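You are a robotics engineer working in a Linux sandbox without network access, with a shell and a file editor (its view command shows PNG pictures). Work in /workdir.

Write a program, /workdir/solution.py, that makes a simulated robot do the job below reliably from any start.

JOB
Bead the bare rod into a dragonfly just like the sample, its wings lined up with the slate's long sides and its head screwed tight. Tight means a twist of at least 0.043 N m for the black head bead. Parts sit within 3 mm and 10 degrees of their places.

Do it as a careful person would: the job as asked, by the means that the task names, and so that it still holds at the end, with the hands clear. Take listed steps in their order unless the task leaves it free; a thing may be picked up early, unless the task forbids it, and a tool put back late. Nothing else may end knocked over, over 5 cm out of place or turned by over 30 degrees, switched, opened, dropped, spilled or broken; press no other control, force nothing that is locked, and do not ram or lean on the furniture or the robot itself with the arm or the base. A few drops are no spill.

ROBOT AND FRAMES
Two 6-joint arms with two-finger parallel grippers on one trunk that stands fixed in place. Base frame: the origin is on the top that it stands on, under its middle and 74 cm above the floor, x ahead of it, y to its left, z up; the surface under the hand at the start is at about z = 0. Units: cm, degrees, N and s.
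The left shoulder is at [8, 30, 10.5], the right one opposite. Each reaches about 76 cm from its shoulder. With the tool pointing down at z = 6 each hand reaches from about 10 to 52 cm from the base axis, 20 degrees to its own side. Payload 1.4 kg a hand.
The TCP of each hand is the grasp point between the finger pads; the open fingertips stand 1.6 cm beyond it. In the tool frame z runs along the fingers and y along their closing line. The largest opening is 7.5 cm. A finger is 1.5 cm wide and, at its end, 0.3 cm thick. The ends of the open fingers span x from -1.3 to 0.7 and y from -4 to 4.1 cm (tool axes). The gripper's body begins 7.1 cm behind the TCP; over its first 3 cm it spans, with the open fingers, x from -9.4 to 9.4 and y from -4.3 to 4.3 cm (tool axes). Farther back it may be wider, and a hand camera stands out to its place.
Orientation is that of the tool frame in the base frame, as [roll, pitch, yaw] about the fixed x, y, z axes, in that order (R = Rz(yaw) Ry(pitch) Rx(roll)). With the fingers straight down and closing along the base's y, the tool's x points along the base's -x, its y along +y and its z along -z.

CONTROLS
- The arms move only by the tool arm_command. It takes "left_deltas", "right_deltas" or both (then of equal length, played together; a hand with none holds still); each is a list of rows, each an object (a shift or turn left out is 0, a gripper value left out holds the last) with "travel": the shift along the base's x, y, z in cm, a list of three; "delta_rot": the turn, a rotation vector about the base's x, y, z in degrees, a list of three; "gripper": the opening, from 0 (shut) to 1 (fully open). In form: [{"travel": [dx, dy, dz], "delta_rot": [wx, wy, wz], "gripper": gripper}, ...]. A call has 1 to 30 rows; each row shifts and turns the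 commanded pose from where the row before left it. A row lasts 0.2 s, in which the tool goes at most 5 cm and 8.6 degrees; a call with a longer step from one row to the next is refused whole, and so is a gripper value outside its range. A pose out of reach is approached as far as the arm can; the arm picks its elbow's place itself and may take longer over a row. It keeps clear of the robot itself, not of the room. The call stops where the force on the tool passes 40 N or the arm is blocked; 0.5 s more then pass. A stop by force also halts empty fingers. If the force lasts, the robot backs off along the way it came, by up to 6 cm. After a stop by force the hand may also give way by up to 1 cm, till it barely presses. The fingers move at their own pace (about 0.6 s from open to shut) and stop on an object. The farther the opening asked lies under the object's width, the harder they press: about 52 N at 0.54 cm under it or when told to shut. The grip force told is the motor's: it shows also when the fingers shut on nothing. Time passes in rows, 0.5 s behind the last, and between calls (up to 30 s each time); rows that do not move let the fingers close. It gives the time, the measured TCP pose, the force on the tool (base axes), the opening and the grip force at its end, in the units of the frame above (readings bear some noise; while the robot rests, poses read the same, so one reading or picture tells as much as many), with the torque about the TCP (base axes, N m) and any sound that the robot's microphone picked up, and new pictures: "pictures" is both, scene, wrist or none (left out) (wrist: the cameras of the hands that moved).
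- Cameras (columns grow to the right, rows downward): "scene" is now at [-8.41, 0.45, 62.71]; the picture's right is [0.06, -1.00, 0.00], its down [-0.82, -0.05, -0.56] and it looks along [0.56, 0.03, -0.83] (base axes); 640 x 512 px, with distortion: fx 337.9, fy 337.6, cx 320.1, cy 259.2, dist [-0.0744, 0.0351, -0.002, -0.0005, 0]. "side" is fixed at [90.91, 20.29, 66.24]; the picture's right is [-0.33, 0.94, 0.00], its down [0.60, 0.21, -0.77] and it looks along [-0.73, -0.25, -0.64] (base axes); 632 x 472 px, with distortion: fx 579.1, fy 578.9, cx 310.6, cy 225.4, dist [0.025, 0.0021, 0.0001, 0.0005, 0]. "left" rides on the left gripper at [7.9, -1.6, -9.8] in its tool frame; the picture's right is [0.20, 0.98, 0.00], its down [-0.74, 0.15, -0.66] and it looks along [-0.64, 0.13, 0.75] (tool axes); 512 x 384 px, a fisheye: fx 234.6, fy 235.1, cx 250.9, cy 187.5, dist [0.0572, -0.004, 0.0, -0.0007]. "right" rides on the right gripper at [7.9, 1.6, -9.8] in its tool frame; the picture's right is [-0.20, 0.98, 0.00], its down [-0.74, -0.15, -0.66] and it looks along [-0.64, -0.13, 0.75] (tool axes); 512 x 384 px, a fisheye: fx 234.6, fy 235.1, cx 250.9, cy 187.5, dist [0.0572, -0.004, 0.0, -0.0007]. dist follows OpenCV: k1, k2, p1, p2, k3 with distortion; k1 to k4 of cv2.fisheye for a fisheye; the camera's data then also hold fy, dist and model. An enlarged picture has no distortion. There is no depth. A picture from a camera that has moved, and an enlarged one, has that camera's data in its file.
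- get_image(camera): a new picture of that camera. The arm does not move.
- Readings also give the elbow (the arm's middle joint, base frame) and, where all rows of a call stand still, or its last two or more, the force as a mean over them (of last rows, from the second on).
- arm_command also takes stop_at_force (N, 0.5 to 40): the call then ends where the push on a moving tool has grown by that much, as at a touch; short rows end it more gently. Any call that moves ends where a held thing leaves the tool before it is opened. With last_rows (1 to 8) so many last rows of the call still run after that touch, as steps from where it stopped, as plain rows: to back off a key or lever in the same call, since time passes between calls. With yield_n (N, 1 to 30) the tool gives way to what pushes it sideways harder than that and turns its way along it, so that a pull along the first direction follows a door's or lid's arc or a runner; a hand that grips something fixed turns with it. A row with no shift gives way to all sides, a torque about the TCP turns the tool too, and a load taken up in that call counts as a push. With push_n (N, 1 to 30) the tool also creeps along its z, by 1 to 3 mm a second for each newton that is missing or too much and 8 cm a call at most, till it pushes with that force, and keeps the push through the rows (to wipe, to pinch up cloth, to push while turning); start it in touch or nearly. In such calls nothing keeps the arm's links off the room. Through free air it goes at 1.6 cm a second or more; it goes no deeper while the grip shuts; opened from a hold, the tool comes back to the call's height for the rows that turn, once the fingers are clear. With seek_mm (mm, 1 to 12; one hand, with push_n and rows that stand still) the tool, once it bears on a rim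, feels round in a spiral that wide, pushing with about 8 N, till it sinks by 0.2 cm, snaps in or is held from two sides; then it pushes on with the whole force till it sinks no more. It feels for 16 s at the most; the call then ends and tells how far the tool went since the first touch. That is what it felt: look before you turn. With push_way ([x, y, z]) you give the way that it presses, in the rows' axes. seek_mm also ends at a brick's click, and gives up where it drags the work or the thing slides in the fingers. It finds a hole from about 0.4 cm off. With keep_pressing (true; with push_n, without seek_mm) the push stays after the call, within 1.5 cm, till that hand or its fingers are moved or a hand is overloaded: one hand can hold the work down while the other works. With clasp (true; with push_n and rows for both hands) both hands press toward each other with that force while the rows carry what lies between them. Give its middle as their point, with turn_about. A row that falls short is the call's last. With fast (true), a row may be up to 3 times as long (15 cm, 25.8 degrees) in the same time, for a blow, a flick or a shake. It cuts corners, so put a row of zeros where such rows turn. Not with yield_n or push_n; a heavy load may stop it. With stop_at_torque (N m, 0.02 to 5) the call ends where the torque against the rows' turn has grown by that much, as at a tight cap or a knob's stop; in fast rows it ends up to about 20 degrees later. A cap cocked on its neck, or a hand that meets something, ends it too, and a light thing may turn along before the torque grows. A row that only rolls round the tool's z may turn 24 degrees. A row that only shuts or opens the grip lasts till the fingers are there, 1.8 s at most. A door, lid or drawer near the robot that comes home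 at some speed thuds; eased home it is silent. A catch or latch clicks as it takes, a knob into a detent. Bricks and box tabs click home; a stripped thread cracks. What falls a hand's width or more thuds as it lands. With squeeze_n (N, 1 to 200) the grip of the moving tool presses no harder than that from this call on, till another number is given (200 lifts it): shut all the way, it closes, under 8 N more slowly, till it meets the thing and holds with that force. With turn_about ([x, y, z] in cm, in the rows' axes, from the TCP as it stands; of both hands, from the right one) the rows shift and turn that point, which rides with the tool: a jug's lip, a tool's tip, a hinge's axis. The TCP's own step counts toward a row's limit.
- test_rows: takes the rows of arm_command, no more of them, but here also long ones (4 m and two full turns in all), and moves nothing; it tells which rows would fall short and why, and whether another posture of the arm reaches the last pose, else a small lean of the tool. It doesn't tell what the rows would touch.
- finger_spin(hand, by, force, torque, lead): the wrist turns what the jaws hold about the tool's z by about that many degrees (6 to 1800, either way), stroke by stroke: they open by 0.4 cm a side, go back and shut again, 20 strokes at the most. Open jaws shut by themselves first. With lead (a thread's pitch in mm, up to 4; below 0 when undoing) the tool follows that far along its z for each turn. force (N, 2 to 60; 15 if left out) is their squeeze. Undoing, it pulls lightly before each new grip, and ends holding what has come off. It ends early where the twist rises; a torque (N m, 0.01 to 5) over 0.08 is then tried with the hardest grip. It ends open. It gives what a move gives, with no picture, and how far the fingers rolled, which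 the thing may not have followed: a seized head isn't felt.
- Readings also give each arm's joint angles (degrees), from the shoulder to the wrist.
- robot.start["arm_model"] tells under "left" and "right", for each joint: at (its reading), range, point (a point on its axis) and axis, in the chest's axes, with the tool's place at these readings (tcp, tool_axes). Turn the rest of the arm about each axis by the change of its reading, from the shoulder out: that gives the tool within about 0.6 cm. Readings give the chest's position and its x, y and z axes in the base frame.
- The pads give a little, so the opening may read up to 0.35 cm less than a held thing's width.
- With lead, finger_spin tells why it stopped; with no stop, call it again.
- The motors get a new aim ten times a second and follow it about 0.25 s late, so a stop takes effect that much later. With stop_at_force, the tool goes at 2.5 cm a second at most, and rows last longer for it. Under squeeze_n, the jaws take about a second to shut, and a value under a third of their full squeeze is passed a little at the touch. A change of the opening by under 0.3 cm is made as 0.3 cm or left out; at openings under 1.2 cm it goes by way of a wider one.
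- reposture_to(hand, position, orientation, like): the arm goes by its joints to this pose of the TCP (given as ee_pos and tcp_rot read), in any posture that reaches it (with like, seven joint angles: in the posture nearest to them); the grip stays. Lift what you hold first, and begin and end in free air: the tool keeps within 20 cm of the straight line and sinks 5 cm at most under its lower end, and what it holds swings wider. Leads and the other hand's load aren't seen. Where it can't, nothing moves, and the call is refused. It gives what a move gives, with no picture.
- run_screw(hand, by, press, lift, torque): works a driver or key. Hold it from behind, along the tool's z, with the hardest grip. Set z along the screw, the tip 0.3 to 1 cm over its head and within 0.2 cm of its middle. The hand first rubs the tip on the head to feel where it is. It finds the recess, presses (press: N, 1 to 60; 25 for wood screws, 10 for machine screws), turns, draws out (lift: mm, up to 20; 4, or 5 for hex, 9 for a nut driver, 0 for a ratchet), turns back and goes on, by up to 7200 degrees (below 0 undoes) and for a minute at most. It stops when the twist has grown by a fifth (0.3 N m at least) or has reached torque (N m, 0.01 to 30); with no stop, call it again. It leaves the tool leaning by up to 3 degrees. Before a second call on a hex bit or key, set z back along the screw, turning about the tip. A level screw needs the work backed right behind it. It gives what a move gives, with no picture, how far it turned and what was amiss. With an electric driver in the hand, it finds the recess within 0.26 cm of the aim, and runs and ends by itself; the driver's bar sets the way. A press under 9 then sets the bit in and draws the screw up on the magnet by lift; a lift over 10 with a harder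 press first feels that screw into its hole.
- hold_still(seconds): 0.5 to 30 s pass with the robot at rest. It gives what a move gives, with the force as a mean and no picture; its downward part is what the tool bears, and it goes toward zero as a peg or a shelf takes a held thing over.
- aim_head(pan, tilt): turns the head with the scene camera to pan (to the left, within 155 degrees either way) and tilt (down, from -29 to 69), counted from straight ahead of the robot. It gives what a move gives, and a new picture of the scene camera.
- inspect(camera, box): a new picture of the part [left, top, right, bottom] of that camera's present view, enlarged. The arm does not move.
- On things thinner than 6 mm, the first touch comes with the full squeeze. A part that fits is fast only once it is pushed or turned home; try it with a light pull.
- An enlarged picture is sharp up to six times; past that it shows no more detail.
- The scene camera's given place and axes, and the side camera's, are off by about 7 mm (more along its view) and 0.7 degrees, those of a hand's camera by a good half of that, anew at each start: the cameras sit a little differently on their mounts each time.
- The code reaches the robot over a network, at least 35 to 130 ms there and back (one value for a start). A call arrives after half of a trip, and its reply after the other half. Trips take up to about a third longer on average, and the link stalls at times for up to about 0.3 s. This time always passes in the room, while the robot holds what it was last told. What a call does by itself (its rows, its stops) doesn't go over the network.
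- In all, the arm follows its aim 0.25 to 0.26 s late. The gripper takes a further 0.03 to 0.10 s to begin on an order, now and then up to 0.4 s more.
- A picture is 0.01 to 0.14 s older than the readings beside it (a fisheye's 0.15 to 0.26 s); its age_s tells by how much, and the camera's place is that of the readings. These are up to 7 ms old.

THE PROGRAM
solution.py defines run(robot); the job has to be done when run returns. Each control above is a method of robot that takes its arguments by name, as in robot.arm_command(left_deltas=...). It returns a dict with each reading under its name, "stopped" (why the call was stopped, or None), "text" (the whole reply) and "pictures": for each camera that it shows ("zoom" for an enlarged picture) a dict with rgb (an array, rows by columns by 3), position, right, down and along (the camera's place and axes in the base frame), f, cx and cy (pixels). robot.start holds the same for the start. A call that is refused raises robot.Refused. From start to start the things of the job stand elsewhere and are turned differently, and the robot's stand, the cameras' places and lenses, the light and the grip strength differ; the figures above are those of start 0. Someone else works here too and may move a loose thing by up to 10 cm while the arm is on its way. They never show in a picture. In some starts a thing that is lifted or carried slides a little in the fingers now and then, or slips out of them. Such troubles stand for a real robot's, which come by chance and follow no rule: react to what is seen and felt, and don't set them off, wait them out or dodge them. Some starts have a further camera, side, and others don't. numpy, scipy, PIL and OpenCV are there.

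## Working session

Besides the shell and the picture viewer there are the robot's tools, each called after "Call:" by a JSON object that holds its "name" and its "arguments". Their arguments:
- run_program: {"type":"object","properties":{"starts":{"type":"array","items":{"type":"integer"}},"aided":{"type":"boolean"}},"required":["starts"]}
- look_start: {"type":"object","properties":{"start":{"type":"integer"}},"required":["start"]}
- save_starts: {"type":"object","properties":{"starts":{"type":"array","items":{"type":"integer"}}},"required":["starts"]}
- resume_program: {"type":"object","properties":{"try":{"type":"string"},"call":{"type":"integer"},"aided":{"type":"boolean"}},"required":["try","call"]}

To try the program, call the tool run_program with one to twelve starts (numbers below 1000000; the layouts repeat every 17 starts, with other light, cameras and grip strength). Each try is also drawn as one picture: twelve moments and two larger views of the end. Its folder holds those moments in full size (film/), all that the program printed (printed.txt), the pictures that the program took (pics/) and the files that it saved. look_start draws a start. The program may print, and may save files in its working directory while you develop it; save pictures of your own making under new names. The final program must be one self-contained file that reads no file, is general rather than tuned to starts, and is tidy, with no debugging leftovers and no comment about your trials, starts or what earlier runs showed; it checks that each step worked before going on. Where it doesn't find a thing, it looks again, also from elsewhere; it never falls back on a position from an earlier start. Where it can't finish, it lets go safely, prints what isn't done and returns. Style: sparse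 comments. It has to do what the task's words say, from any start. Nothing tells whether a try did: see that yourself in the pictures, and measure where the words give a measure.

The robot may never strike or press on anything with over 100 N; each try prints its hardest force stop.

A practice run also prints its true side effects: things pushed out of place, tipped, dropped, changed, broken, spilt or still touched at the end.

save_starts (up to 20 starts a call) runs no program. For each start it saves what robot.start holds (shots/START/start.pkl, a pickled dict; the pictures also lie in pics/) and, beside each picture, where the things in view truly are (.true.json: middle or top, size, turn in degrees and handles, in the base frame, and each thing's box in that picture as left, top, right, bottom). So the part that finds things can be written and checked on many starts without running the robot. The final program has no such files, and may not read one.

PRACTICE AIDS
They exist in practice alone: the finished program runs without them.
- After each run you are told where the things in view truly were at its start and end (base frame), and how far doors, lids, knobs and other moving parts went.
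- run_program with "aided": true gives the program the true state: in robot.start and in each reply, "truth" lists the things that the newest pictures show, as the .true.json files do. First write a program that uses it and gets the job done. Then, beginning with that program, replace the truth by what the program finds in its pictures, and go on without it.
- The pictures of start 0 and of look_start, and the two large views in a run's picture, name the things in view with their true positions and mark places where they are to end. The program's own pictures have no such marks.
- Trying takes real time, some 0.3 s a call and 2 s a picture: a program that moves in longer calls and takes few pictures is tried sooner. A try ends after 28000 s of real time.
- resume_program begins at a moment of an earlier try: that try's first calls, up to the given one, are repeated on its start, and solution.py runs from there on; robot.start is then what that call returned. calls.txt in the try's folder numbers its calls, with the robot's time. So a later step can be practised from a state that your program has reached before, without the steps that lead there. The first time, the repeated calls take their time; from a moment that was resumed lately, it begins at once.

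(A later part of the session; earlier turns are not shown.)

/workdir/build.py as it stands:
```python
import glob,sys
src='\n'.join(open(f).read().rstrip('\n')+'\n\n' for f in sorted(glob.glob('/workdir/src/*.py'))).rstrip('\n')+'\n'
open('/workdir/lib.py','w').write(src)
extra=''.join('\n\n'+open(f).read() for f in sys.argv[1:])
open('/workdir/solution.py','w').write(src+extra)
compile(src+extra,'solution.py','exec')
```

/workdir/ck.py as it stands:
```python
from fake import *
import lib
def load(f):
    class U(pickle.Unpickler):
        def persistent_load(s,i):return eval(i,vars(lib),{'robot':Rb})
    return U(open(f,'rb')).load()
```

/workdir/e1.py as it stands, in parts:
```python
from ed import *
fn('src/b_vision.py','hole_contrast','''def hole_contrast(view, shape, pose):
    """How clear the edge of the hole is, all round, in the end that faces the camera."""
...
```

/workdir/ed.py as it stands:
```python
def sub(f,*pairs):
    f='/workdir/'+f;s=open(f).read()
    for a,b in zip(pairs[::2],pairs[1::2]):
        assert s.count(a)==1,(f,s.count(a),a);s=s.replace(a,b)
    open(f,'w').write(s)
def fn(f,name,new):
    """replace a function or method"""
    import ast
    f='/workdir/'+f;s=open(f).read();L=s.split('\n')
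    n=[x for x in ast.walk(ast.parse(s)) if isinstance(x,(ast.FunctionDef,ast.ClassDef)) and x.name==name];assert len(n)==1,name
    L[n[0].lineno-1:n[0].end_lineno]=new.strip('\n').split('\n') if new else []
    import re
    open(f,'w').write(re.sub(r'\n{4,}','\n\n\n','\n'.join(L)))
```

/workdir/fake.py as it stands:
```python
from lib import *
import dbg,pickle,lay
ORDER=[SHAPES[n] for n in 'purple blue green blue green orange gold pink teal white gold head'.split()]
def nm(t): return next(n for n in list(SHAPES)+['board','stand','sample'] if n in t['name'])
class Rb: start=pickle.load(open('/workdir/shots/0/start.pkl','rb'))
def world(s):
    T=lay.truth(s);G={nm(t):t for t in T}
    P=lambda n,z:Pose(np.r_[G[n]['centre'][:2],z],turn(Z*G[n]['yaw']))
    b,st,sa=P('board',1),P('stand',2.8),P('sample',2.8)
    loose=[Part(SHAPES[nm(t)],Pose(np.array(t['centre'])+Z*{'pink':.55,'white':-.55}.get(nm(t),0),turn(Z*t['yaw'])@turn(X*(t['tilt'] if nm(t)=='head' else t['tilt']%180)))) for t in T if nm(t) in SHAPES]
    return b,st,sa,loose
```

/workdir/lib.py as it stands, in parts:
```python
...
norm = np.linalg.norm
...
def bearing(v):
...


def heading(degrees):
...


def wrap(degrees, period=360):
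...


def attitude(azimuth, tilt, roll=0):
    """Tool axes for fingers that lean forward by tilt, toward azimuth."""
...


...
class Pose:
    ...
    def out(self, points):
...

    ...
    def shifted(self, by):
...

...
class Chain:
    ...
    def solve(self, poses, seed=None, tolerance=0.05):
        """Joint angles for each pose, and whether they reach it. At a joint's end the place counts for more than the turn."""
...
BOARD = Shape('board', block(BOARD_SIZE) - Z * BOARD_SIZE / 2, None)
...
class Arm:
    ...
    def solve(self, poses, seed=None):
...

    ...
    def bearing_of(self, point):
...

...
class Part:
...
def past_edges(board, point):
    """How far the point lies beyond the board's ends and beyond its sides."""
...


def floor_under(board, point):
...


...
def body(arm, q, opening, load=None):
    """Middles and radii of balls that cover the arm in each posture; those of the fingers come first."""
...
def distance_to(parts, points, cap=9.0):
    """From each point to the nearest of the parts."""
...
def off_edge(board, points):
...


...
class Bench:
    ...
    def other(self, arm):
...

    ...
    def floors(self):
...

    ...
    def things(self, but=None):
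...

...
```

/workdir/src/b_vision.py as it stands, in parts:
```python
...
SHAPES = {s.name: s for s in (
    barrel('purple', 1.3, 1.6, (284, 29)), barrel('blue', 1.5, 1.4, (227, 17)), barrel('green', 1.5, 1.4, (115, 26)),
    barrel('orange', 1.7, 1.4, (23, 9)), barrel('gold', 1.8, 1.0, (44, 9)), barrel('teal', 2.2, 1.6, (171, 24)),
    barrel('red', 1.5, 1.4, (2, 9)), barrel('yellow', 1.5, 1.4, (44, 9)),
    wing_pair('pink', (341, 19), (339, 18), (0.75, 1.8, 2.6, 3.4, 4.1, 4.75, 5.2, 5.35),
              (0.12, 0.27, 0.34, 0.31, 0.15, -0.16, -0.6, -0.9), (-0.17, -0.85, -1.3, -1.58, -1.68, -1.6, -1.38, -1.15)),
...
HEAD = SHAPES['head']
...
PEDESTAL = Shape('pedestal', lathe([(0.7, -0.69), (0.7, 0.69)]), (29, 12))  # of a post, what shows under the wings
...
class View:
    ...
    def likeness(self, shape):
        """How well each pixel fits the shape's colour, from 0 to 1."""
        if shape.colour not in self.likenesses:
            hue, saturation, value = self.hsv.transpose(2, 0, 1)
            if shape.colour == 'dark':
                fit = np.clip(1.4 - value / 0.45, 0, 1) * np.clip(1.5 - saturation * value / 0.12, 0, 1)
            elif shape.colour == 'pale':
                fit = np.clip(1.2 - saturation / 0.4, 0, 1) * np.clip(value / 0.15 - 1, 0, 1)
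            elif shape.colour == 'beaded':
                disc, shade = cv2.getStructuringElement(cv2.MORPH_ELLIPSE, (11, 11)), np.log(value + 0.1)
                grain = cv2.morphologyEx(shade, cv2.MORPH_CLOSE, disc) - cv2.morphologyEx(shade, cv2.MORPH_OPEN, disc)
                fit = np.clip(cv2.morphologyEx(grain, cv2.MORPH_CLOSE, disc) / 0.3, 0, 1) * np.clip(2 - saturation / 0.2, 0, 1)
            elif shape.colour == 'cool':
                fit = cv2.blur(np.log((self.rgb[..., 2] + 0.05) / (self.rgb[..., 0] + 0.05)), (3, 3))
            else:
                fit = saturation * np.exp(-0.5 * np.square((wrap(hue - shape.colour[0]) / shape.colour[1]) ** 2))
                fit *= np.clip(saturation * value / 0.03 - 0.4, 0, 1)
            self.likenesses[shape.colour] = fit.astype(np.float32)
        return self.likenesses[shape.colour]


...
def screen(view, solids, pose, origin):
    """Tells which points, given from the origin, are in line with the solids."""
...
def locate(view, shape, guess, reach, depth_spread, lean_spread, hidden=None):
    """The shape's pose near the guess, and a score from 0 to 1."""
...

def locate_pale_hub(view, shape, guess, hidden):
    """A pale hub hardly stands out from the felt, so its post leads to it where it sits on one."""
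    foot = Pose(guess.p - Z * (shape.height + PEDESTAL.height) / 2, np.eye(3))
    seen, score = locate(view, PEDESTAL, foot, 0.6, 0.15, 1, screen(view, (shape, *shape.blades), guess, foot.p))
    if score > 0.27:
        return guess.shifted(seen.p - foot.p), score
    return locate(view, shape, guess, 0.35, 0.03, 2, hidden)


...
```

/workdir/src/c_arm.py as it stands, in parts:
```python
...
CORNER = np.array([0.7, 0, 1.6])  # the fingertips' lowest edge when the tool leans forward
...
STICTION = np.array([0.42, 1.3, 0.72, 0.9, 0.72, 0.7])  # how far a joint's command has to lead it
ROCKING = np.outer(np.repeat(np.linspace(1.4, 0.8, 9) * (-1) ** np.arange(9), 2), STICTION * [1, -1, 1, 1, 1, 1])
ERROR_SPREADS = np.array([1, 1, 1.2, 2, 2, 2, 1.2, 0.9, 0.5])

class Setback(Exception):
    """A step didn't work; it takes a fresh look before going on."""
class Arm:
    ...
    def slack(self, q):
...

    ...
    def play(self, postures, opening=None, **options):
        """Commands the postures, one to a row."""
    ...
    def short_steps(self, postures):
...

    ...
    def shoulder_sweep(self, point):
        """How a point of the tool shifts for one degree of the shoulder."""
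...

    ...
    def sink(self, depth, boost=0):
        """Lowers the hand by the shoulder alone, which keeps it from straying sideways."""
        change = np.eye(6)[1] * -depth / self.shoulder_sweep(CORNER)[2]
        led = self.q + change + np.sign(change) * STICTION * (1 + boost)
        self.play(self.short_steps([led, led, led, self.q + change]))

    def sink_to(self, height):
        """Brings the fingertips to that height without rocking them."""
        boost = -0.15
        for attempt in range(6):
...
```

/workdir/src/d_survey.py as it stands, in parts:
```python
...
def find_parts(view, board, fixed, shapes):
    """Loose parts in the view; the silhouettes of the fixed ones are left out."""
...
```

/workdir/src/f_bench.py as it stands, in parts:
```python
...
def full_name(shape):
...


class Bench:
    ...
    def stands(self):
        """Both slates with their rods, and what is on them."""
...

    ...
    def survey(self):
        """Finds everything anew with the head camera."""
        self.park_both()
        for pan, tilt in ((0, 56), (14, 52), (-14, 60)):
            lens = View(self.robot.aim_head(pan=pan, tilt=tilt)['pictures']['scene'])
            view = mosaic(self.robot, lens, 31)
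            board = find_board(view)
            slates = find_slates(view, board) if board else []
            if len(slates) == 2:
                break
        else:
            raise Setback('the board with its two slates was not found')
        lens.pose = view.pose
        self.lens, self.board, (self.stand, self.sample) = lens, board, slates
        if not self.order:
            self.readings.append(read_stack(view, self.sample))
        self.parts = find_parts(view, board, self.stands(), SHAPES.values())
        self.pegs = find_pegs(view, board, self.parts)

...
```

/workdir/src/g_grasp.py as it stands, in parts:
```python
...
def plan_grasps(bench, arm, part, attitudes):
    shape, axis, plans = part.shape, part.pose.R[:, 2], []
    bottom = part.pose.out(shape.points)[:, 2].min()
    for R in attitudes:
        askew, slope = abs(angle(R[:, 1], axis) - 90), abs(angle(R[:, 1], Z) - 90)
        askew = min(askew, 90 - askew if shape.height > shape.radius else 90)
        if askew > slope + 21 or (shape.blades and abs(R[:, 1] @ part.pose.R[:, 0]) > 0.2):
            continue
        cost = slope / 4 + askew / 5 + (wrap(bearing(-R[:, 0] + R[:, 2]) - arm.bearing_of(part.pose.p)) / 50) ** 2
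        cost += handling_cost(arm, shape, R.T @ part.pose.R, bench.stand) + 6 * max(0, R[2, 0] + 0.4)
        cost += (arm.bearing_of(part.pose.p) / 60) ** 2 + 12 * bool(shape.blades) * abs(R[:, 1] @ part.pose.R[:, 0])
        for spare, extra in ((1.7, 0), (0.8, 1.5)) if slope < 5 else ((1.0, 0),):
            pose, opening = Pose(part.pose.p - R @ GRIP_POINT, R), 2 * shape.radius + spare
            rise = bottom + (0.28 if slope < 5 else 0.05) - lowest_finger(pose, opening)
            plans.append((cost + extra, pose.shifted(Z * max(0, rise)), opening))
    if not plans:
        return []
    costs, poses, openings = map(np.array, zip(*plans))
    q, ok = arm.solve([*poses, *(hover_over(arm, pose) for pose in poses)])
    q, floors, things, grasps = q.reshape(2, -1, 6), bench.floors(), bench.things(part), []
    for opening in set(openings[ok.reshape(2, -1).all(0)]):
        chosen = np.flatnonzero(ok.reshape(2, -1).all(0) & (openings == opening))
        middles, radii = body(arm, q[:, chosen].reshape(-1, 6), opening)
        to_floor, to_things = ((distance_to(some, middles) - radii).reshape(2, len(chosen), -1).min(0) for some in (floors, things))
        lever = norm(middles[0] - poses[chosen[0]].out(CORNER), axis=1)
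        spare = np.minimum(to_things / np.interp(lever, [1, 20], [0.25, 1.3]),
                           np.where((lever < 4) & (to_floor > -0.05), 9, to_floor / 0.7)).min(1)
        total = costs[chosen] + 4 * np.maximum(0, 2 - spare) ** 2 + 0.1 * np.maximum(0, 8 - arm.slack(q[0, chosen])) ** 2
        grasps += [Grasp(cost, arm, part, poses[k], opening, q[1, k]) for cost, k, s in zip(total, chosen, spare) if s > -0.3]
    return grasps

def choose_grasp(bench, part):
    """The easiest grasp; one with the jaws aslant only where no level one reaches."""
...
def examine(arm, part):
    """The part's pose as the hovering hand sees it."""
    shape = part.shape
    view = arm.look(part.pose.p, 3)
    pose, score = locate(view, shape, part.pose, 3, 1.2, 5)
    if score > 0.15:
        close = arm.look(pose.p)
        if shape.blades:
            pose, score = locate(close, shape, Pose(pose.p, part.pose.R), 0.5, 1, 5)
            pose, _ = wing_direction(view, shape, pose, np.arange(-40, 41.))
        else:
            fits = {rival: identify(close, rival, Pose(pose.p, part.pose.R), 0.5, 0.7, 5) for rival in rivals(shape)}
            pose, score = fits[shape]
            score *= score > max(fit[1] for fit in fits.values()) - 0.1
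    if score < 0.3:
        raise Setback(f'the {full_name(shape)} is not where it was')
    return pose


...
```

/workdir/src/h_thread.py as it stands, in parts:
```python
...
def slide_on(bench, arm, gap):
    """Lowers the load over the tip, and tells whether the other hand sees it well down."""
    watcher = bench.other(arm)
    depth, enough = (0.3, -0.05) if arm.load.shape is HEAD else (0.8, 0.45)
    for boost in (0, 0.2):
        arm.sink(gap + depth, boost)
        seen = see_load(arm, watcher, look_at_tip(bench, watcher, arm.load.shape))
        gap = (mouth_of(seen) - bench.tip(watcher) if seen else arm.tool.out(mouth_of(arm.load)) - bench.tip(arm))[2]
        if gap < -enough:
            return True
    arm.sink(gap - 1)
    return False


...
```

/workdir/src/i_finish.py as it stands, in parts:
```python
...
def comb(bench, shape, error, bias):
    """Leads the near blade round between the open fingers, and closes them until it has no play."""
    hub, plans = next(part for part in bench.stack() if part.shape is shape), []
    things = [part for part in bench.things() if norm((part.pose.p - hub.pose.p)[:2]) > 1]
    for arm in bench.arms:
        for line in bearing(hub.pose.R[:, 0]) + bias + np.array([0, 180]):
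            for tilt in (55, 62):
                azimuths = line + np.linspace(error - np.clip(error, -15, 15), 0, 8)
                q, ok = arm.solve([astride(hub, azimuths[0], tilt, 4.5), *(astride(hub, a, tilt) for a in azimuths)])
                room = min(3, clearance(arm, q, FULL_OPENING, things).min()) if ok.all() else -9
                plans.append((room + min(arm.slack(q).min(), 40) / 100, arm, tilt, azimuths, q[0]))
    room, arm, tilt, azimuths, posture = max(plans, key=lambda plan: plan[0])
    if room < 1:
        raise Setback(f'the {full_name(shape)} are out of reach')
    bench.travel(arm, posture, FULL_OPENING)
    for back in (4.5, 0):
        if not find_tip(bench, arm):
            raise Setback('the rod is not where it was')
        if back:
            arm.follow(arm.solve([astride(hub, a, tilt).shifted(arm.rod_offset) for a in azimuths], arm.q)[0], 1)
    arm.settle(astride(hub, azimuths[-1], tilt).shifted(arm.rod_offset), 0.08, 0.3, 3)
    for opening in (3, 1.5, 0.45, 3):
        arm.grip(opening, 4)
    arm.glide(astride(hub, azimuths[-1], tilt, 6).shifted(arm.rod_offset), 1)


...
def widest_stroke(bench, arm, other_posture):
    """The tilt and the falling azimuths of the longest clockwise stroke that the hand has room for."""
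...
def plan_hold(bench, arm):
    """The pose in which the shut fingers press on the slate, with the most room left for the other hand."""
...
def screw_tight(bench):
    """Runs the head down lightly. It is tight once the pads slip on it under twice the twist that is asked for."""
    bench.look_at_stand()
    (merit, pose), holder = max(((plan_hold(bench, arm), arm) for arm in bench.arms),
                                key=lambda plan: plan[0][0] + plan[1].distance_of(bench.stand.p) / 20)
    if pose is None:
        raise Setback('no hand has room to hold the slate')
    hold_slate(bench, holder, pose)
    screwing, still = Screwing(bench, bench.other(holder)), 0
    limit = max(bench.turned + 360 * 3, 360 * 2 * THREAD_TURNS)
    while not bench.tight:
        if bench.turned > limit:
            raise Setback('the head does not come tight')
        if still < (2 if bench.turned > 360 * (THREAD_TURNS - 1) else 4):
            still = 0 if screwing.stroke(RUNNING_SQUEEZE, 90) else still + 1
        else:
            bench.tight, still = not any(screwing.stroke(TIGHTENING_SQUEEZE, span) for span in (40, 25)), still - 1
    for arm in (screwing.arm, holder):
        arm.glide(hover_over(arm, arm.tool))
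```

```bash
cd /workdir && cat > e2.py <<'E'
from ed import *
fn('src/b_vision.py','locate_pale_hub','''def locate_by_post(view, shape, guess, reach, depth_spread):
    """A pale hub hardly stands out from the felt, so its post leads to it where it sits on one."""
    foot = Pose(guess.p - Z * (shape.height + PEDESTAL.height) / 2, np.eye(3))
    seen, score = locate(view, PEDESTAL, foot, reach, depth_spread, 1, screen(view, (shape, *shape.blades), guess, foot.p))
    return guess.shifted(seen.p - foot.p), score


def locate_loose(view, shape, guess, reach, depth_spread):
    pose, score = locate(view, shape, guess, reach, depth_spread, 5)
    led, post_score = locate_by_post(view, shape, guess, reach, depth_spread) if shape.colour == 'pale' else (None, 0)
    return (led, post_score - 0.25) if post_score - 0.25 > score else (pose, score)
''')
sub('src/g_grasp.py',
"""    pose, score = locate(view, shape, part.pose, 3, 1.2, 5)
""","""    pose, score = locate_loose(view, shape, part.pose, 3, 1.2)
""",
"locate(close, shape, Pose(pose.p, part.pose.R), 0.5, 1, 5)","locate_loose(close, shape, Pose(pose.p, part.pose.R), 0.5, 1)",
"""    if score < 0.3:
        raise Setback(f'the {full_name(shape)} is not where it was')""","""    if score < 0.3 or pose.p[2] > part.pose.p[2] + 2.5:
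        raise Setback(f'the hand does not see the {full_name(shape)} in the expected place')""",
"""        if shape.colour == 'pale':
            seen, score = locate_pale_hub(view, shape, first, hidden)
""","""        if shape.colour == 'pale':
            seen, score = locate_by_post(view, shape, first, 0.6, 0.15)
            if score < 0.27:
                seen, score = locate(view, shape, first, 0.35, 0.03, 2, hidden)
""")
sub('src/h_thread.py',
"""    depth, enough = (0.3, -0.05) if arm.load.shape is HEAD else (0.8, 0.45)
    for boost in (0, 0.2):""","""    depth, demands = (0.35, (0.12, 0)) if arm.load.shape is HEAD else (0.8, (0.45, 0.45))
    for boost, enough in zip((0, 0.2), demands):""")
sub('src/f_bench.py',
"""        self.parts = find_parts(view, board, self.stands(), SHAPES.values())
""","""        loose = [shape for shape in SHAPES.values() if not (shape.blades and shape in self.order[:self.done])]
        self.parts = find_parts(view, board, self.stands(), loose)
""")
sub('src/c_arm.py',
"""        change = np.eye(6)[1] * -depth / self.shoulder_sweep(CORNER)[2]
        led = self.q + change + np.sign(change) * STICTION * (1 + boost)
        self.play(self.short_steps([led, led, led, self.q + change]))
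""","""        change = np.eye(6)[1] * -depth / self.shoulder_sweep(CORNER)[2]
        goal = self.q + change
        if self.q[2] < STRETCHED_ELBOW:
            goal[2:4] = self.aim[2:4]
        led = goal + np.sign(change) * STICTION * (1 + boost)
        self.play(self.short_steps([led, led, led, goal]))
""",
"""ERROR_SPREADS =""","""STRETCHED_ELBOW = 50  # under this angle the elbow strays from its aim, and would creep on if the aim followed it
ERROR_SPREADS =""")
sub('src/i_finish.py',
"for tilt in (55, 62):","for tilt in (55, 62, 48):",
"plans.append((room + min(arm.slack(q).min(), 40) / 100, arm,","plans.append((room + min(arm.slack(q).min(), 40) / 100 - 0.6 * (tilt < 50), arm,",
"for span in (40, 25))","for span in (20, 15))")
E
PYTHONPATH=. python e2.py && python build.py && cat t57.py t58.py; grep -n "def find_parts" -A40 src/d_survey.py; grep -n "def floor_under" -B8 -A16 src/d_survey.py
```

```text
from fake import *
np.set_printoptions(linewidth=250,suppress=True,precision=1)
B=Bench(Rb)
for n in (12,0,4,16,7):
    B.board,B.stand,B.sample,B.parts=world(n);B.order=ORDER;B.done=12;print(n,B.stand.p,bearing(B.stand.R[:,0]))
    for name in('pink','white'):
        hub=next(p for p in B.stack() if p.shape.name==name);things=[p for p in B.things() if norm((p.pose.p-hub.pose.p)[:2])>1]
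        az=np.arange(-110,111,5)
        for arm in B.arms:
            for tilt in (48,55,62,70):
                r=[]
                for back in(0,4.5):
                    q,ok=arm.solve([astride(hub,a,tilt,back) for a in az]);room=clearance(arm,q,7.5,things)
                    r.append(''.join('|' if a==0 and o and m>1 else '.' if not o else 'x' if m<1 else 'o' for a,o,m in zip(az,ok,room)))
                if n in(12,0):print(name,arm.name[0],tilt,*r)
from ck import *
import glob,re
np.set_printoptions(linewidth=250,suppress=True,precision=1)
for d in sorted(glob.glob('runs/033_*')+glob.glob('runs/028_*')):
    M=[l for l in open(d+'/moves.txt') if 'press_down' in l]
    if not M:continue
    call=int(re.search(r'#(\d+)',M[0])[1]);ck=max((f for f in glob.glob(d+'/ck_*') if int(f.split('_')[-1][:-4])<call),key=lambda f:int(f.split('_')[-1][:-4]))
    B=load(ck);arm=B.arms[M[0].split()[1]=='r'];v=[np.array(x.split(),float) for x in re.findall(r'\[([^\]]*)\]',M[0])];q=v[0]
    m,r=body(arm,q,0);c=distance_to(B.floors()+[Part(SLATE,B.stand)],m[0])-r;P=arm.chain.pose(q)
    S=[float(x) for l in open(d+'/log.txt') if ' stroke ' in l for x in re.findall(r'slate \[[^\]]*\] y(-?[\d.]+)',l)]
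    print(d[5:],arm.name[0],q,'give',v[1][1:4],'tilt',angle(P.R[:,2],-Z).round(),'cam',c[-1].round(1),'fing',c[:36].reshape(2,6,3).min((0,2)),'beads',(distance_to(B.stack()[:7],m[0])-r).min().round(1),'spot',B.stand.into(P.out(CORNER)),'turn',S[-1]-S[0])
127:def find_parts(view, board, fixed, shapes):
128-    """Loose parts in the view; the silhouettes of the fixed ones are left out."""
129-    free = np.zeros(view.rgb.shape[:2], np.uint8)
130-    ground = view.on_level(np.dstack(np.meshgrid(*[np.arange(0, n, 4) for n in view.size])), 0)
131-    free |= cv2.resize(np.all(np.abs(ground[..., :2] - [43, 0]) < [40, 45], axis=2).astype(np.uint8), tuple(view.size))
132-    for part in fixed:
133-        for solid in (part.shape, *part.shape.blades):
134-            points = part.pose.out(solid.points)
135-            if view.pose.into(points)[:, 2].min() > 3:
136-                hull = cv2.convexHull(view.pixels(points).astype(np.int32))
137-                cv2.fillConvexPoly(free, hull, 0)
138-                cv2.polylines(free, [hull], True, 0, int(0.5 * view.scale_at(part.pose.p)) + 1)
139-    found = []
140-    for shape in shapes:
141-        for pixel in blobs(view, shape, free)[:25 if shape is HEAD else 8]:
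142-            rest = 1.9 if shape.blades else shape.height / 2
143-            middle = view.on_level(pixel, floor_under(board, view.on_level(pixel, rest + 0.8)) + rest)
144-            near = view.around(middle, 8 if shape.blades else 3)
145-            if shape.blades:
146-                pose, score = locate(near, shape, Pose(middle, np.eye(3)), 0.5, 0.3, 2)
147-                pose, blades = wing_direction(near, shape, pose)
148-                score = 0.5 * score + 0.3 * hole_contrast(near, shape, pose) + blades
149-            elif shape is HEAD and near.around(middle, 1.2).likeness(SHAPES['gold']).max() < 0.35:
150-                continue
151-            else:
152-                pose, score = identify(near, shape, Pose(middle, np.eye(3)), 0.6, 0.2, 2)
153-            found.append(beside_board(board, Part(shape, at_rest(pose), score)))
154-    return distinct(found)
155-
156-
157-def distinct(parts):
158-    kept = []
159-    for part in sorted(parts, key=lambda p: -p.score):
160-        single = part.shape is HEAD or part.shape.blades
161-        if part.score > 0.3 and all(norm(part.pose.p - k.pose.p) > 1.2 and not (single and k.shape is part.shape) for k in kept):
162-            kept.append(part)
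163-    return kept
164-
165-
166-def find_pegs(view, board, parts):
167-    """The empty pins and posts that stand on the felt."""
82-    return [pose for _, pose in sorted(found[:2], key=lambda f: f[0])]
83-
84-
85-def past_edges(board, point):
86-    """How far the point lies beyond the board's ends and beyond its sides."""
87-    return np.abs(board.into(point))[..., :2] - BOARD_SIZE[:2] / 2
88-
89-
90:def floor_under(board, point):
91-    return BOARD_SIZE[2] * (past_edges(board, point).max(-1) < 0.4)
92-
93-
94-def beside_board(board, part):
95-    """Where a bead on the table seems to reach into the board, shifts it clear."""
96-    past = past_edges(board, part.pose.p)
97-    if 0.4 <= past.max() < part.shape.radius + 0.1:
98-        outward = board.R[:, past.argmax()] * np.sign(board.into(part.pose.p)[past.argmax()])
99-        part.pose = part.pose.shifted(outward * (part.shape.radius + 0.1 - past.max()))
100-    return part
101-
102-
103-def stacked(slate, shapes):
104-    """The parts as they sit on a slate's rod."""
105-    tops = np.cumsum([s.height for s in shapes])
106-    return [Part(s, slate.shifted(Z * (top - s.height / 2))) for s, top in zip(shapes, tops)]
```

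```bash
cd /workdir && cat > e2.py <<'E'
from ed import *
sub('src/g_grasp.py',
"""    q, floors, things, grasps = q.reshape(2, -1, 6), bench.floors(), bench.things(part), []
""","""    q, floors, things, grasps = q.reshape(2, -1, 6), bench.floors(), bench.things(part), []
    if not floor_under(bench.board, part.pose.p):
        things.append(Part(BOARD, bench.board))
""")
E
cat > t60.py <<'E'
from ck import *
import glob,sys
np.set_printoptions(linewidth=250,suppress=True,precision=1)
for d in sorted(glob.glob('runs/033_*')+glob.glob('runs/028_*')):
    c=glob.glob(d+'/ck_*')
    if not c:continue
    B=load(min(c,key=lambda f:int(f.split('_')[-1][:-4])))
    for p in B.parts:
        past=past_edges(B.board,p.pose.p).max()
        if .4<past<3:
            g=choose_grasp(B,p)
            if g:
                m,r=body(g.arm,g.arm.solve([g.pose])[0],g.opening)
                print(d[5:],p.shape.name,p.pose.p,'past',round(past,1),f'{g.cost:.1f} {g.arm.name[0]} az{wrap(bearing(g.pose.R[:,1])-90):.0f} t{np.degrees(np.arctan2(-g.pose.R[2,0],-g.pose.R[2,2])):.0f} w{g.opening:.1f}','room',(distance_to([Part(BOARD,B.board)],m[0])-r).min().round(2))
            else:print(d[5:],p.shape.name,p.pose.p,None)
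E
python t60.py; PYTHONPATH=. python e2.py && python build.py && echo && python t60.py
```

```text
Traceback (most recent call last):
  File "/workdir/t60.py", line 11, in <module>
    g=choose_grasp(B,p)
  File "/workdir/lib.py", line 1375, in choose_grasp
    return min(grasps, key=lambda grasp: grasp.cost + bench.whim * bench.rng.normal(), default=None)
  File "/workdir/lib.py", line 1375, in <lambda>
    return min(grasps, key=lambda grasp: grasp.cost + bench.whim * bench.rng.normal(), default=None)
                                                      ^^^^^^^^^^
AttributeError: 'Bench' object has no attribute 'whim'
Traceback (most recent call last):
  File "/workdir/t60.py", line 11, in <module>
    g=choose_grasp(B,p)
  File "/workdir/lib.py", line 1377, in choose_grasp
    return min(grasps, key=lambda grasp: grasp.cost + bench.whim * bench.rng.normal(), default=None)
  File "/workdir/lib.py", line 1377, in <lambda>
    return min(grasps, key=lambda grasp: grasp.cost + bench.whim * bench.rng.normal(), default=None)
                                                      ^^^^^^^^^^
AttributeError: 'Bench' object has no attribute 'whim'
```

```bash
cd /workdir && sed -i 's/^    for p in B.parts:/    B.whim=0\n    for p in B.parts:/' t60.py && python t60.py; cp src/g_grasp.py /tmp/gg.py; sed -i 's/things.append(Part(BOARD, bench.board))/pass/' src/g_grasp.py; python build.py; echo OLD; python t60.py; cp /tmp/gg.py src/g_grasp.py; python build.py
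```

```text
028_start36 gold [71.4  4.6  0.6] past 2.7 33.2 l az18 t49 w2.8 room 0.4
028_start39 pink [ 64.7 -22.4   1.9] past 1.8 1.4 r az39 t40 w3.2 room 0.7
028_start39 head [22.5  9.2  0.9] past 1.2 1.9 l az-90 t47 w3.9 room 0.53
028_start43 pink [23.7 23.5  1.9] past 2.0 8.7 l az0 t12 w3.2 room 0.57
028_start43 gold [26.1 -8.9  0.4] past 1.4 1.8 r az87 t44 w3.5 room 0.53
028_start43 teal [31.1 -8.7  0.8] past 1.2 2.8 l az-86 t12 w3.9 room 0.57
028_start44 gold [31.9 -9.   0.4] past 1.3 3.2 r az87 t47 w3.5 room 0.44
028_start44 head [ 43.8 -10.5   1.5] past 3.0 20.1 r az31 t47 w3.9 room 0.99
028_start45 pink [39.3 21.5  1.9] past 1.1 2.3 l az38 t40 w3.2 room 0.55
028_start45 head [64.  -9.6  1.5] past 2.0 23.6 r az25 t35 w3.0 room 0.37
028_start48 blue [31.4 23.7  0.6] past 2.1 1.4 l az-71 t40 w3.2 room 0.74
028_start48 green [15.3 -9.3  0.6] past 1.9 1.8 l az-94 t35 w3.2 room 0.79
028_start50 green [23.9 -7.4  0.6] past 0.9 14.2 r az85 t50 w3.2 room 0.07
033_start51 gold [30.4 23.8  0.5] past 2.4 0.8 l az-54 t40 w3.5 room 0.6
033_start51 blue [20.6 -8.7  0.6] past 1.2 4.6 r az88 t47 w3.2 room 0.35
033_start51 green [14.9 -8.5  0.6] past 0.9 9.6 l az-93 t28 w3.2 room 0.21
033_start51 gold [56.7 -9.1  0.5] past 1.4 2.1 r az87 t44 w3.5 room 0.57
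033_start53 gold [71.6  6.   0.6] past 2.8 34.0 l az19 t49 w2.8 room 0.41
033_start55 gold [ 49.4 -11.5   0.3] past 2.8 0.2 r az23 t44 w3.5 room 0.62
033_start66 green [56.4 -9.5  0.6] past 1.4 2.1 r az91 t40 w3.2 room 0.59
033_start66 blue [26.4 -9.9  0.6] past 1.7 1.2 r az84 t40 w3.2 room 0.74
033_start66 gold [36.5 21.9  0.5] past 1.0 17.1 l az-89 t47 w3.5 room 0.24
033_start67 green [23.8 -7.1  0.6] past 0.9 14.0 l az-89 t35 w3.2 room 0.07
OLD
028_start36 gold [71.4  4.6  0.6] past 2.7 33.2 l az18 t49 w2.8 room 0.4
028_start39 pink [ 64.7 -22.4   1.9] past 1.8 1.4 r az39 t40 w3.2 room 0.7
028_start39 head [22.5  9.2  0.9] past 1.2 1.1 l az-80 t40 w3.9 room 0.18
028_start43 pink [23.7 23.5  1.9] past 2.0 8.7 l az0 t12 w3.2 room 0.57
028_start43 gold [26.1 -8.9  0.4] past 1.4 1.0 r az77 t40 w3.5 room 0.19
028_start43 teal [31.1 -8.7  0.8] past 1.2 2.6 l az-86 t12 w3.9 room 0.57
028_start44 gold [31.9 -9.   0.4] past 1.3 1.0 r az77 t40 w3.5 room 0.08
028_start44 head [ 43.8 -10.5   1.5] past 3.0 20.1 r az31 t47 w3.9 room 0.99
028_start45 pink [39.3 21.5  1.9] past 1.1 2.2 l az38 t40 w3.2 room 0.55
028_start45 head [64.  -9.6  1.5] past 2.0 18.4 r az15 t47 w3.9 room -0.01
028_start48 blue [31.4 23.7  0.6] past 2.1 0.1 l az-21 t40 w3.2 room 0.05
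028_start48 green [15.3 -9.3  0.6] past 1.9 1.7 l az-74 t35 w3.2 room 0.48
028_start50 green [23.9 -7.4  0.6] past 0.9 1.2 r az85 t44 w3.2 room 0.01
033_start51 gold [30.4 23.8  0.5] past 2.4 0.1 l az-14 t40 w3.5 room 0.25
033_start51 blue [20.6 -8.7  0.6] past 1.2 1.3 r az88 t40 w3.2 room 0.3
033_start51 green [14.9 -8.5  0.6] past 0.9 1.8 l az-93 t35 w3.2 room 0.12
033_start51 gold [56.7 -9.1  0.5] past 1.4 0.7 r az57 t44 w3.5 room -0.01
033_start53 gold [71.6  6.   0.6] past 2.8 34.0 l az19 t49 w2.8 room 0.41
033_start55 gold [ 49.4 -11.5   0.3] past 2.8 0.1 r az23 t44 w3.5 room 0.62
033_start66 green [56.4 -9.5  0.6] past 1.4 1.1 r az71 t40 w3.2 room 0.1
033_start66 blue [26.4 -9.9  0.6] past 1.7 0.6 r az54 t40 w3.2 room 0.02
033_start66 gold [36.5 21.9  0.5] past 1.0 11.3 l az-89 t44 w3.5 room 0.22
033_start67 green [23.8 -7.1  0.6] past 0.9 1.4 r az91 t44 w3.2 room -0.04
```

```bash
cd /workdir && cat > e2.py <<'E'
from ed import *
sub('src/g_grasp.py',
"""        for spare, extra in ((1.7, 0), (0.8, 1.5)) if slope < 5 else ((1.0, 0),):
""","""        for spare, lift, extra in variants if slope < 5 else [(1.0, 0, 0)]:
""",
"pose.shifted(Z * max(0, rise))","pose.shifted(Z * max(lift, rise))",
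"""    for R in attitudes:
        askew,""","""    variants = [(1.7, 0, 0), (0.8, 0, 1.5)]  # spare opening, how far above the middle to grip, and the cost
    if off_edge(bench.board, part.pose.p) < 1.6 and not shape.blades:
        variants.append((1.7, 0.5 * (part.pose.p[2] - bottom), 3))
    for R in attitudes:
        askew,""")
E
PYTHONPATH=. python e2.py && python build.py && python t60.py | grep "past [01]"
```

```text
028_start39 pink [ 64.7 -22.4   1.9] past 1.8 1.4 r az39 t40 w3.2 room 0.7
028_start39 head [22.5  9.2  0.9] past 1.2 1.9 l az-90 t47 w3.9 room 0.53
028_start43 gold [26.1 -8.9  0.4] past 1.4 1.8 r az87 t44 w3.5 room 0.53
028_start43 teal [31.1 -8.7  0.8] past 1.2 2.8 l az-86 t12 w3.9 room 0.57
028_start44 gold [31.9 -9.   0.4] past 1.3 3.2 r az87 t47 w3.5 room 0.44
028_start45 pink [39.3 21.5  1.9] past 1.1 2.3 l az38 t40 w3.2 room 0.55
028_start48 green [15.3 -9.3  0.6] past 1.9 1.8 l az-94 t35 w3.2 room 0.79
028_start50 green [23.9 -7.4  0.6] past 0.9 10.7 r az85 t47 w3.2 room 0.23
033_start51 blue [20.6 -8.7  0.6] past 1.2 4.6 r az88 t47 w3.2 room 0.35
033_start51 green [14.9 -8.5  0.6] past 0.9 9.5 l az-93 t28 w3.2 room 0.3
033_start51 gold [56.7 -9.1  0.5] past 1.4 2.1 r az87 t44 w3.5 room 0.57
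033_start66 green [56.4 -9.5  0.6] past 1.4 2.1 r az91 t40 w3.2 room 0.59
033_start66 blue [26.4 -9.9  0.6] past 1.7 1.2 r az84 t40 w3.2 room 0.74
033_start66 gold [36.5 21.9  0.5] past 1.0 16.9 l az-89 t47 w3.5 room 0.36
033_start67 green [23.8 -7.1  0.6] past 0.9 10.3 r az81 t50 w3.2 room 0.24
```

```bash
cd /workdir && cat t20.py; time python t20.py; cat > e2.py <<'E'
from ed import *
fn('src/i_finish.py','plan_hold','''def plan_hold(bench, arm):
    """The pose in which the shut fingers press on the slate, with the most room left for the other hand."""
    way = arm.bearing_of(bench.stand.p)
    pivot = bench.stand.p - 2 * heading(way)  # the wrist gives under the push, and the fingertips slide outward
    spots = [bench.stand.out([x, y, 0]) for x in (-3.8, -2.6, -1.3, 0, 1.3, 2.6) for y in (-2.6, 0, 2.6)]
    turns = [attitude(way + swing, tilt, roll)
             for swing in range(-45, 46, 15) for tilt in (40, 48, 56) for roll in (0, 45, 90, -45, -90)]
    poses = [Pose(spot - R @ CORNER, R) for spot in spots for R in turns
             if min(norm(spot - bench.stand.p), norm(spot - pivot)) > 2.5]
    q, ok = arm.solve(poses)
    middles, radii = body(arm, q, 0)
    lever = norm(middles[0] - poses[0].out(CORNER), axis=1)
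    around = bench.floors() + [part for part in bench.things() if part.pose is not bench.stand]
    room = np.where(ok, ((distance_to(around, middles) - radii) / np.interp(lever, [1, 20], [0.7, 1.3])).min(1), -9)
    chosen = [k for k in np.argsort(-room)[:80] if room[k] > 1]
    spans = [len(widest_stroke(bench, bench.other(arm), q[k])[1]) for k in chosen]
    merits = [min(span, 12) / 4 + min(room[k], 2.5) - norm(poses[k].out(CORNER) - pivot) / 3 for k, span in zip(chosen, spans)]
    return (max(merits), poses[chosen[np.argmax(merits)]]) if chosen else (0, None)
''')
E
PYTHONPATH=. python e2.py && python build.py && time python t20.py
```

```text
from fake import *
import time,sys
B=Bench(Rb)
for s in map(int,sys.argv[1:]):
    B.board,B.stand,B.sample,B.parts=world(s);B.order=ORDER;B.done=12;B.parts=[p for p in B.parts if p.shape not in ORDER]
    for a in B.arms:
        a.q=a.chain.solve([Pose(a.chain.base + [16, 3 * a.side, 18], attitude(10 * a.side, 50))])[0][0];a.width=0
    for a in B.arms:
        t0=time.time();t,az=widest_stroke(B,a,B.other(a).q);o=B.other(a)
        m,p=plan_hold(B,o)
        print(s,a.name,t,az[[0,-1]].round() if len(az) else None,'hold',round(m,2),end=' ')
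        if p:
            t,az=widest_stroke(B,a,o.nearest(p));print(B.stand.into(p.out(CORNER))[:2],'az',round(bearing(p.R[:,2])),'tilt',round(angle(p.R[:,2],-Z)),'q',o.nearest(p).round(),t,az[[0,-1]].round() if len(az) else None,f'{time.time()-t0:.1f}s')
        else:print()
real	0m0.743s
user	0m0.866s
sys	0m0.076s

real	0m0.788s
user	0m0.879s
sys	0m0.108s
```

```bash
cd /workdir && sed -i "s/print(B.stand.into(p.out(CORNER))\[:2\],/print(B.stand.into(p.out(CORNER))[:2].round(1),B.stand.into(p.out(CORNER)+2*heading(o.bearing_of(B.stand.p)))[:2].round(1),/" t20.py && (python t20.py 0 1 2 3 4 5 6 7 > /tmp/a.txt & python t20.py 8 9 10 11 12 13 14 15 16 > /tmp/b.txt; wait; cat /tmp/a.txt /tmp/b.txt | cut -c1-170)
```

```text
0 left 35 [ 12. -88.] hold 4.59 [-3.8 -2.6] [-2.5 -1.1] az 33 tilt 40 q [ 48.  10. 122.  10. 100.  57.] 35 [-33. -88.] 3.4s
0 right 40 [98. -2.] hold 4.62 [-3.8  2.6] [-2.2  1.4] az -53 tilt 48 q [ 24.  -4. 142.  -1.  69.  25.] 40 [98. -2.] 2.5s
1 left 35 [ 13. -87.] hold 4.59 [-3.8 -2.6] [-2.4 -1.1] az 17 tilt 48 q [ 53.   9. 127.   2. 116.  71.] 35 [  3. -87.] 2.3s
1 right 40 [97. -3.] hold 4.62 [-3.8  2.6] [-2.2  1.4] az -52 tilt 48 q [ 24.  -1. 138.  -2.  70.  26.] 40 [97. -3.] 2.4s
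2 left 35 [ 12. -88.] hold 4.59 [-3.8 -2.6] [-2.5 -1.1] az 33 tilt 40 q [ 48.  10. 122.  10. 100.  57.] 35 [-33. -88.] 2.3s
2 right 40 [98. -2.] hold 4.62 [-3.8  2.6] [-2.2  1.4] az -53 tilt 48 q [ 24.  -4. 142.  -1.  69.  25.] 40 [98. -2.] 3.4s
3 left 35 [ 12. -88.] hold 4.59 [-3.8 -2.6] [-2.5 -1.1] az 33 tilt 40 q [ 48.  10. 122.  10. 100.  57.] 35 [-33. -88.] 2.3s
3 right 40 [98. -2.] hold 4.62 [-3.8  2.6] [-2.2  1.4] az -53 tilt 48 q [ 24.  -4. 142.  -1.  69.  25.] 40 [98. -2.] 2.4s
4 left 35 [ 15. -85.] hold 4.61 [-3.8 -2.6] [-2.3 -1.3] az 29 tilt 48 q [ 44.  11. 125.  -4. 101.  55.] 35 [ 10. -85.] 2.3s
4 right 45 [94. -6.] hold 4.62 [-3.8  2.6] [-2.2  1.4] az -50 tilt 48 q [ 24.   5. 132.  -2.  71.  26.] 45 [94. -6.] 2.6s
5 left 45 [  6. -94.] hold 4.38 [-1.3  2.6] [-3.   1.5] az 79 tilt 48 q [15. 27. 99. 28. 48. -9.] 45 [  6. -94.] 2.8s
5 right 35 [ 84. -16.] hold 4.49 [-1.3 -2.6] [-2.7 -1.2] az -29 tilt 48 q [ 39.  20. 113.  -1.  97.  52.] 35 [ 84. -16.] 3.6s
6 left 35 [ 16. -84.] hold 4.6 [-3.8 -2.6] [-2.4 -1.2] az 14 tilt 48 q [ 49.  14. 120.   3. 115.  70.] 35 [  1. -84.] 3.6s
6 right 45 [94. -6.] hold 4.63 [-3.8  2.6] [-2.1  1.5] az -34 tilt 40 q [ 27.   4. 129.   8.  86.  40.] 40 [89. 34.] 2.6s
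7 left 35 [ 12. -88.] hold 4.58 [-3.8 -2.6] [-2.5 -1.1] az 93 tilt 48 q [ 41.  10. 123.  12.  54. -86.] 35 [ 12. -88.] 2.4s
7 right 40 [98. -2.] hold 4.63 [-3.8  2.6] [-2.2  1.4] az -38 tilt 40 q [ 31.  -5. 137.   8.  85.  39.] 35 [93. 38.] 2.5s
8 left 35 [ 12. -88.] hold 4.59 [-3.8 -2.6] [-2.5 -1.1] az 33 tilt 40 q [ 48.  10. 122.  10. 100.  57.] 35 [-33. -88.] 2.4s
8 right 40 [98. -2.] hold 4.62 [-3.8  2.6] [-2.2  1.4] az -53 tilt 48 q [ 24.  -4. 142.  -1.  69.  25.] 40 [98. -2.] 2.4s
9 left 35 [ 12. -88.] hold 4.59 [-3.8 -2.6] [-2.5 -1.1] az 33 tilt 40 q [ 48.  10. 122.  10. 100.  57.] 35 [-33. -88.] 2.3s
9 right 40 [98. -2.] hold 4.62 [-3.8  2.6] [-2.2  1.4] az -53 tilt 48 q [ 24.  -4. 142.  -1.  69.  25.] 40 [98. -2.] 2.4s
10 left 35 [ 12. -88.] hold 4.59 [-3.8 -2.6] [-2.5 -1.1] az 33 tilt 40 q [ 48.  10. 122.  10. 100.  57.] 35 [-33. -88.] 2.3s
10 right 40 [98. -2.] hold 4.62 [-3.8  2.6] [-2.2  1.4] az -53 tilt 48 q [ 24.  -4. 142.  -1.  69.  25.] 40 [98. -2.] 2.4s
11 left 35 [ 16. -84.] hold 4.61 [-3.8 -2.6] [-2.3 -1.3] az 28 tilt 48 q [ 43.  13. 123.  -3. 101.  55.] 35 [ 11. -84.] 2.9s
11 right 45 [93. -7.] hold 4.62 [-3.8  2.6] [-2.2  1.4] az -49 tilt 48 q [ 22.   6. 131.  -2.  71.  26.] 45 [93. -7.] 4.2s
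12 left 35 [ 14. -86.] hold 4.59 [-3.8 -2.6] [-2.4 -1.2] az 16 tilt 48 q [ 52.  10. 125.   2. 116.  71.] 35 [ -1. -86.] 2.7s
12 right 40 [96. -4.] hold 4.63 [-3.8  2.6] [-2.2  1.4] az -36 tilt 40 q [ 29.  -1. 133.   8.  86.  40.] 40 [96. 41.] 2.4s
13 left 35 [ 12. -88.] hold 4.59 [-3.8 -2.6] [-2.4 -1.1] az 17 tilt 48 q [ 53.   8. 129.   2. 116.  71.] 35 [  2. -88.] 2.5s
13 right 40 [97. -3.] hold 4.62 [-3.8  2.6] [-2.2  1.4] az -53 tilt 48 q [ 25.  -1. 139.  -2.  70.  26.] 40 [97. -3.] 2.5s
14 left 35 [ 12. -88.] hold 4.59 [-3.8 -2.6] [-2.5 -1.1] az 33 tilt 40 q [ 48.  10. 122.  10. 100.  57.] 35 [-33. -88.] 2.5s
14 right 40 [98. -2.] hold 4.62 [-3.8  2.6] [-2.2  1.4] az -53 tilt 48 q [ 24.  -4. 142.  -1.  69.  25.] 40 [98. -2.] 2.4s
15 left 35 [ 12. -88.] hold 4.59 [-3.8 -2.6] [-2.5 -1.1] az 33 tilt 40 q [ 48.  10. 122.  10. 100.  57.] 35 [-33. -88.] 2.4s
15 right 40 [98. -2.] hold 4.62 [-3.8  2.6] [-2.2  1.4] az -53 tilt 48 q [ 24.  -4. 142.  -1.  69.  25.] 40 [98. -2.] 2.4s
16 left 35 [ 15. -85.] hold 4.58 [-3.8 -2.6] [-2.5 -1.1] az 92 tilt 48 q [ 40.  15. 118.  13.  54. -85.] 35 [ 15. -85.] 2.4s
16 right 40 [97. -3.] hold 4.62 [-3.8  2.6] [-2.1  1.5] az -50 tilt 48 q [ 22.  -1. 138.  -2.  69.  25.] 40 [97. -3.] 2.6s
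```

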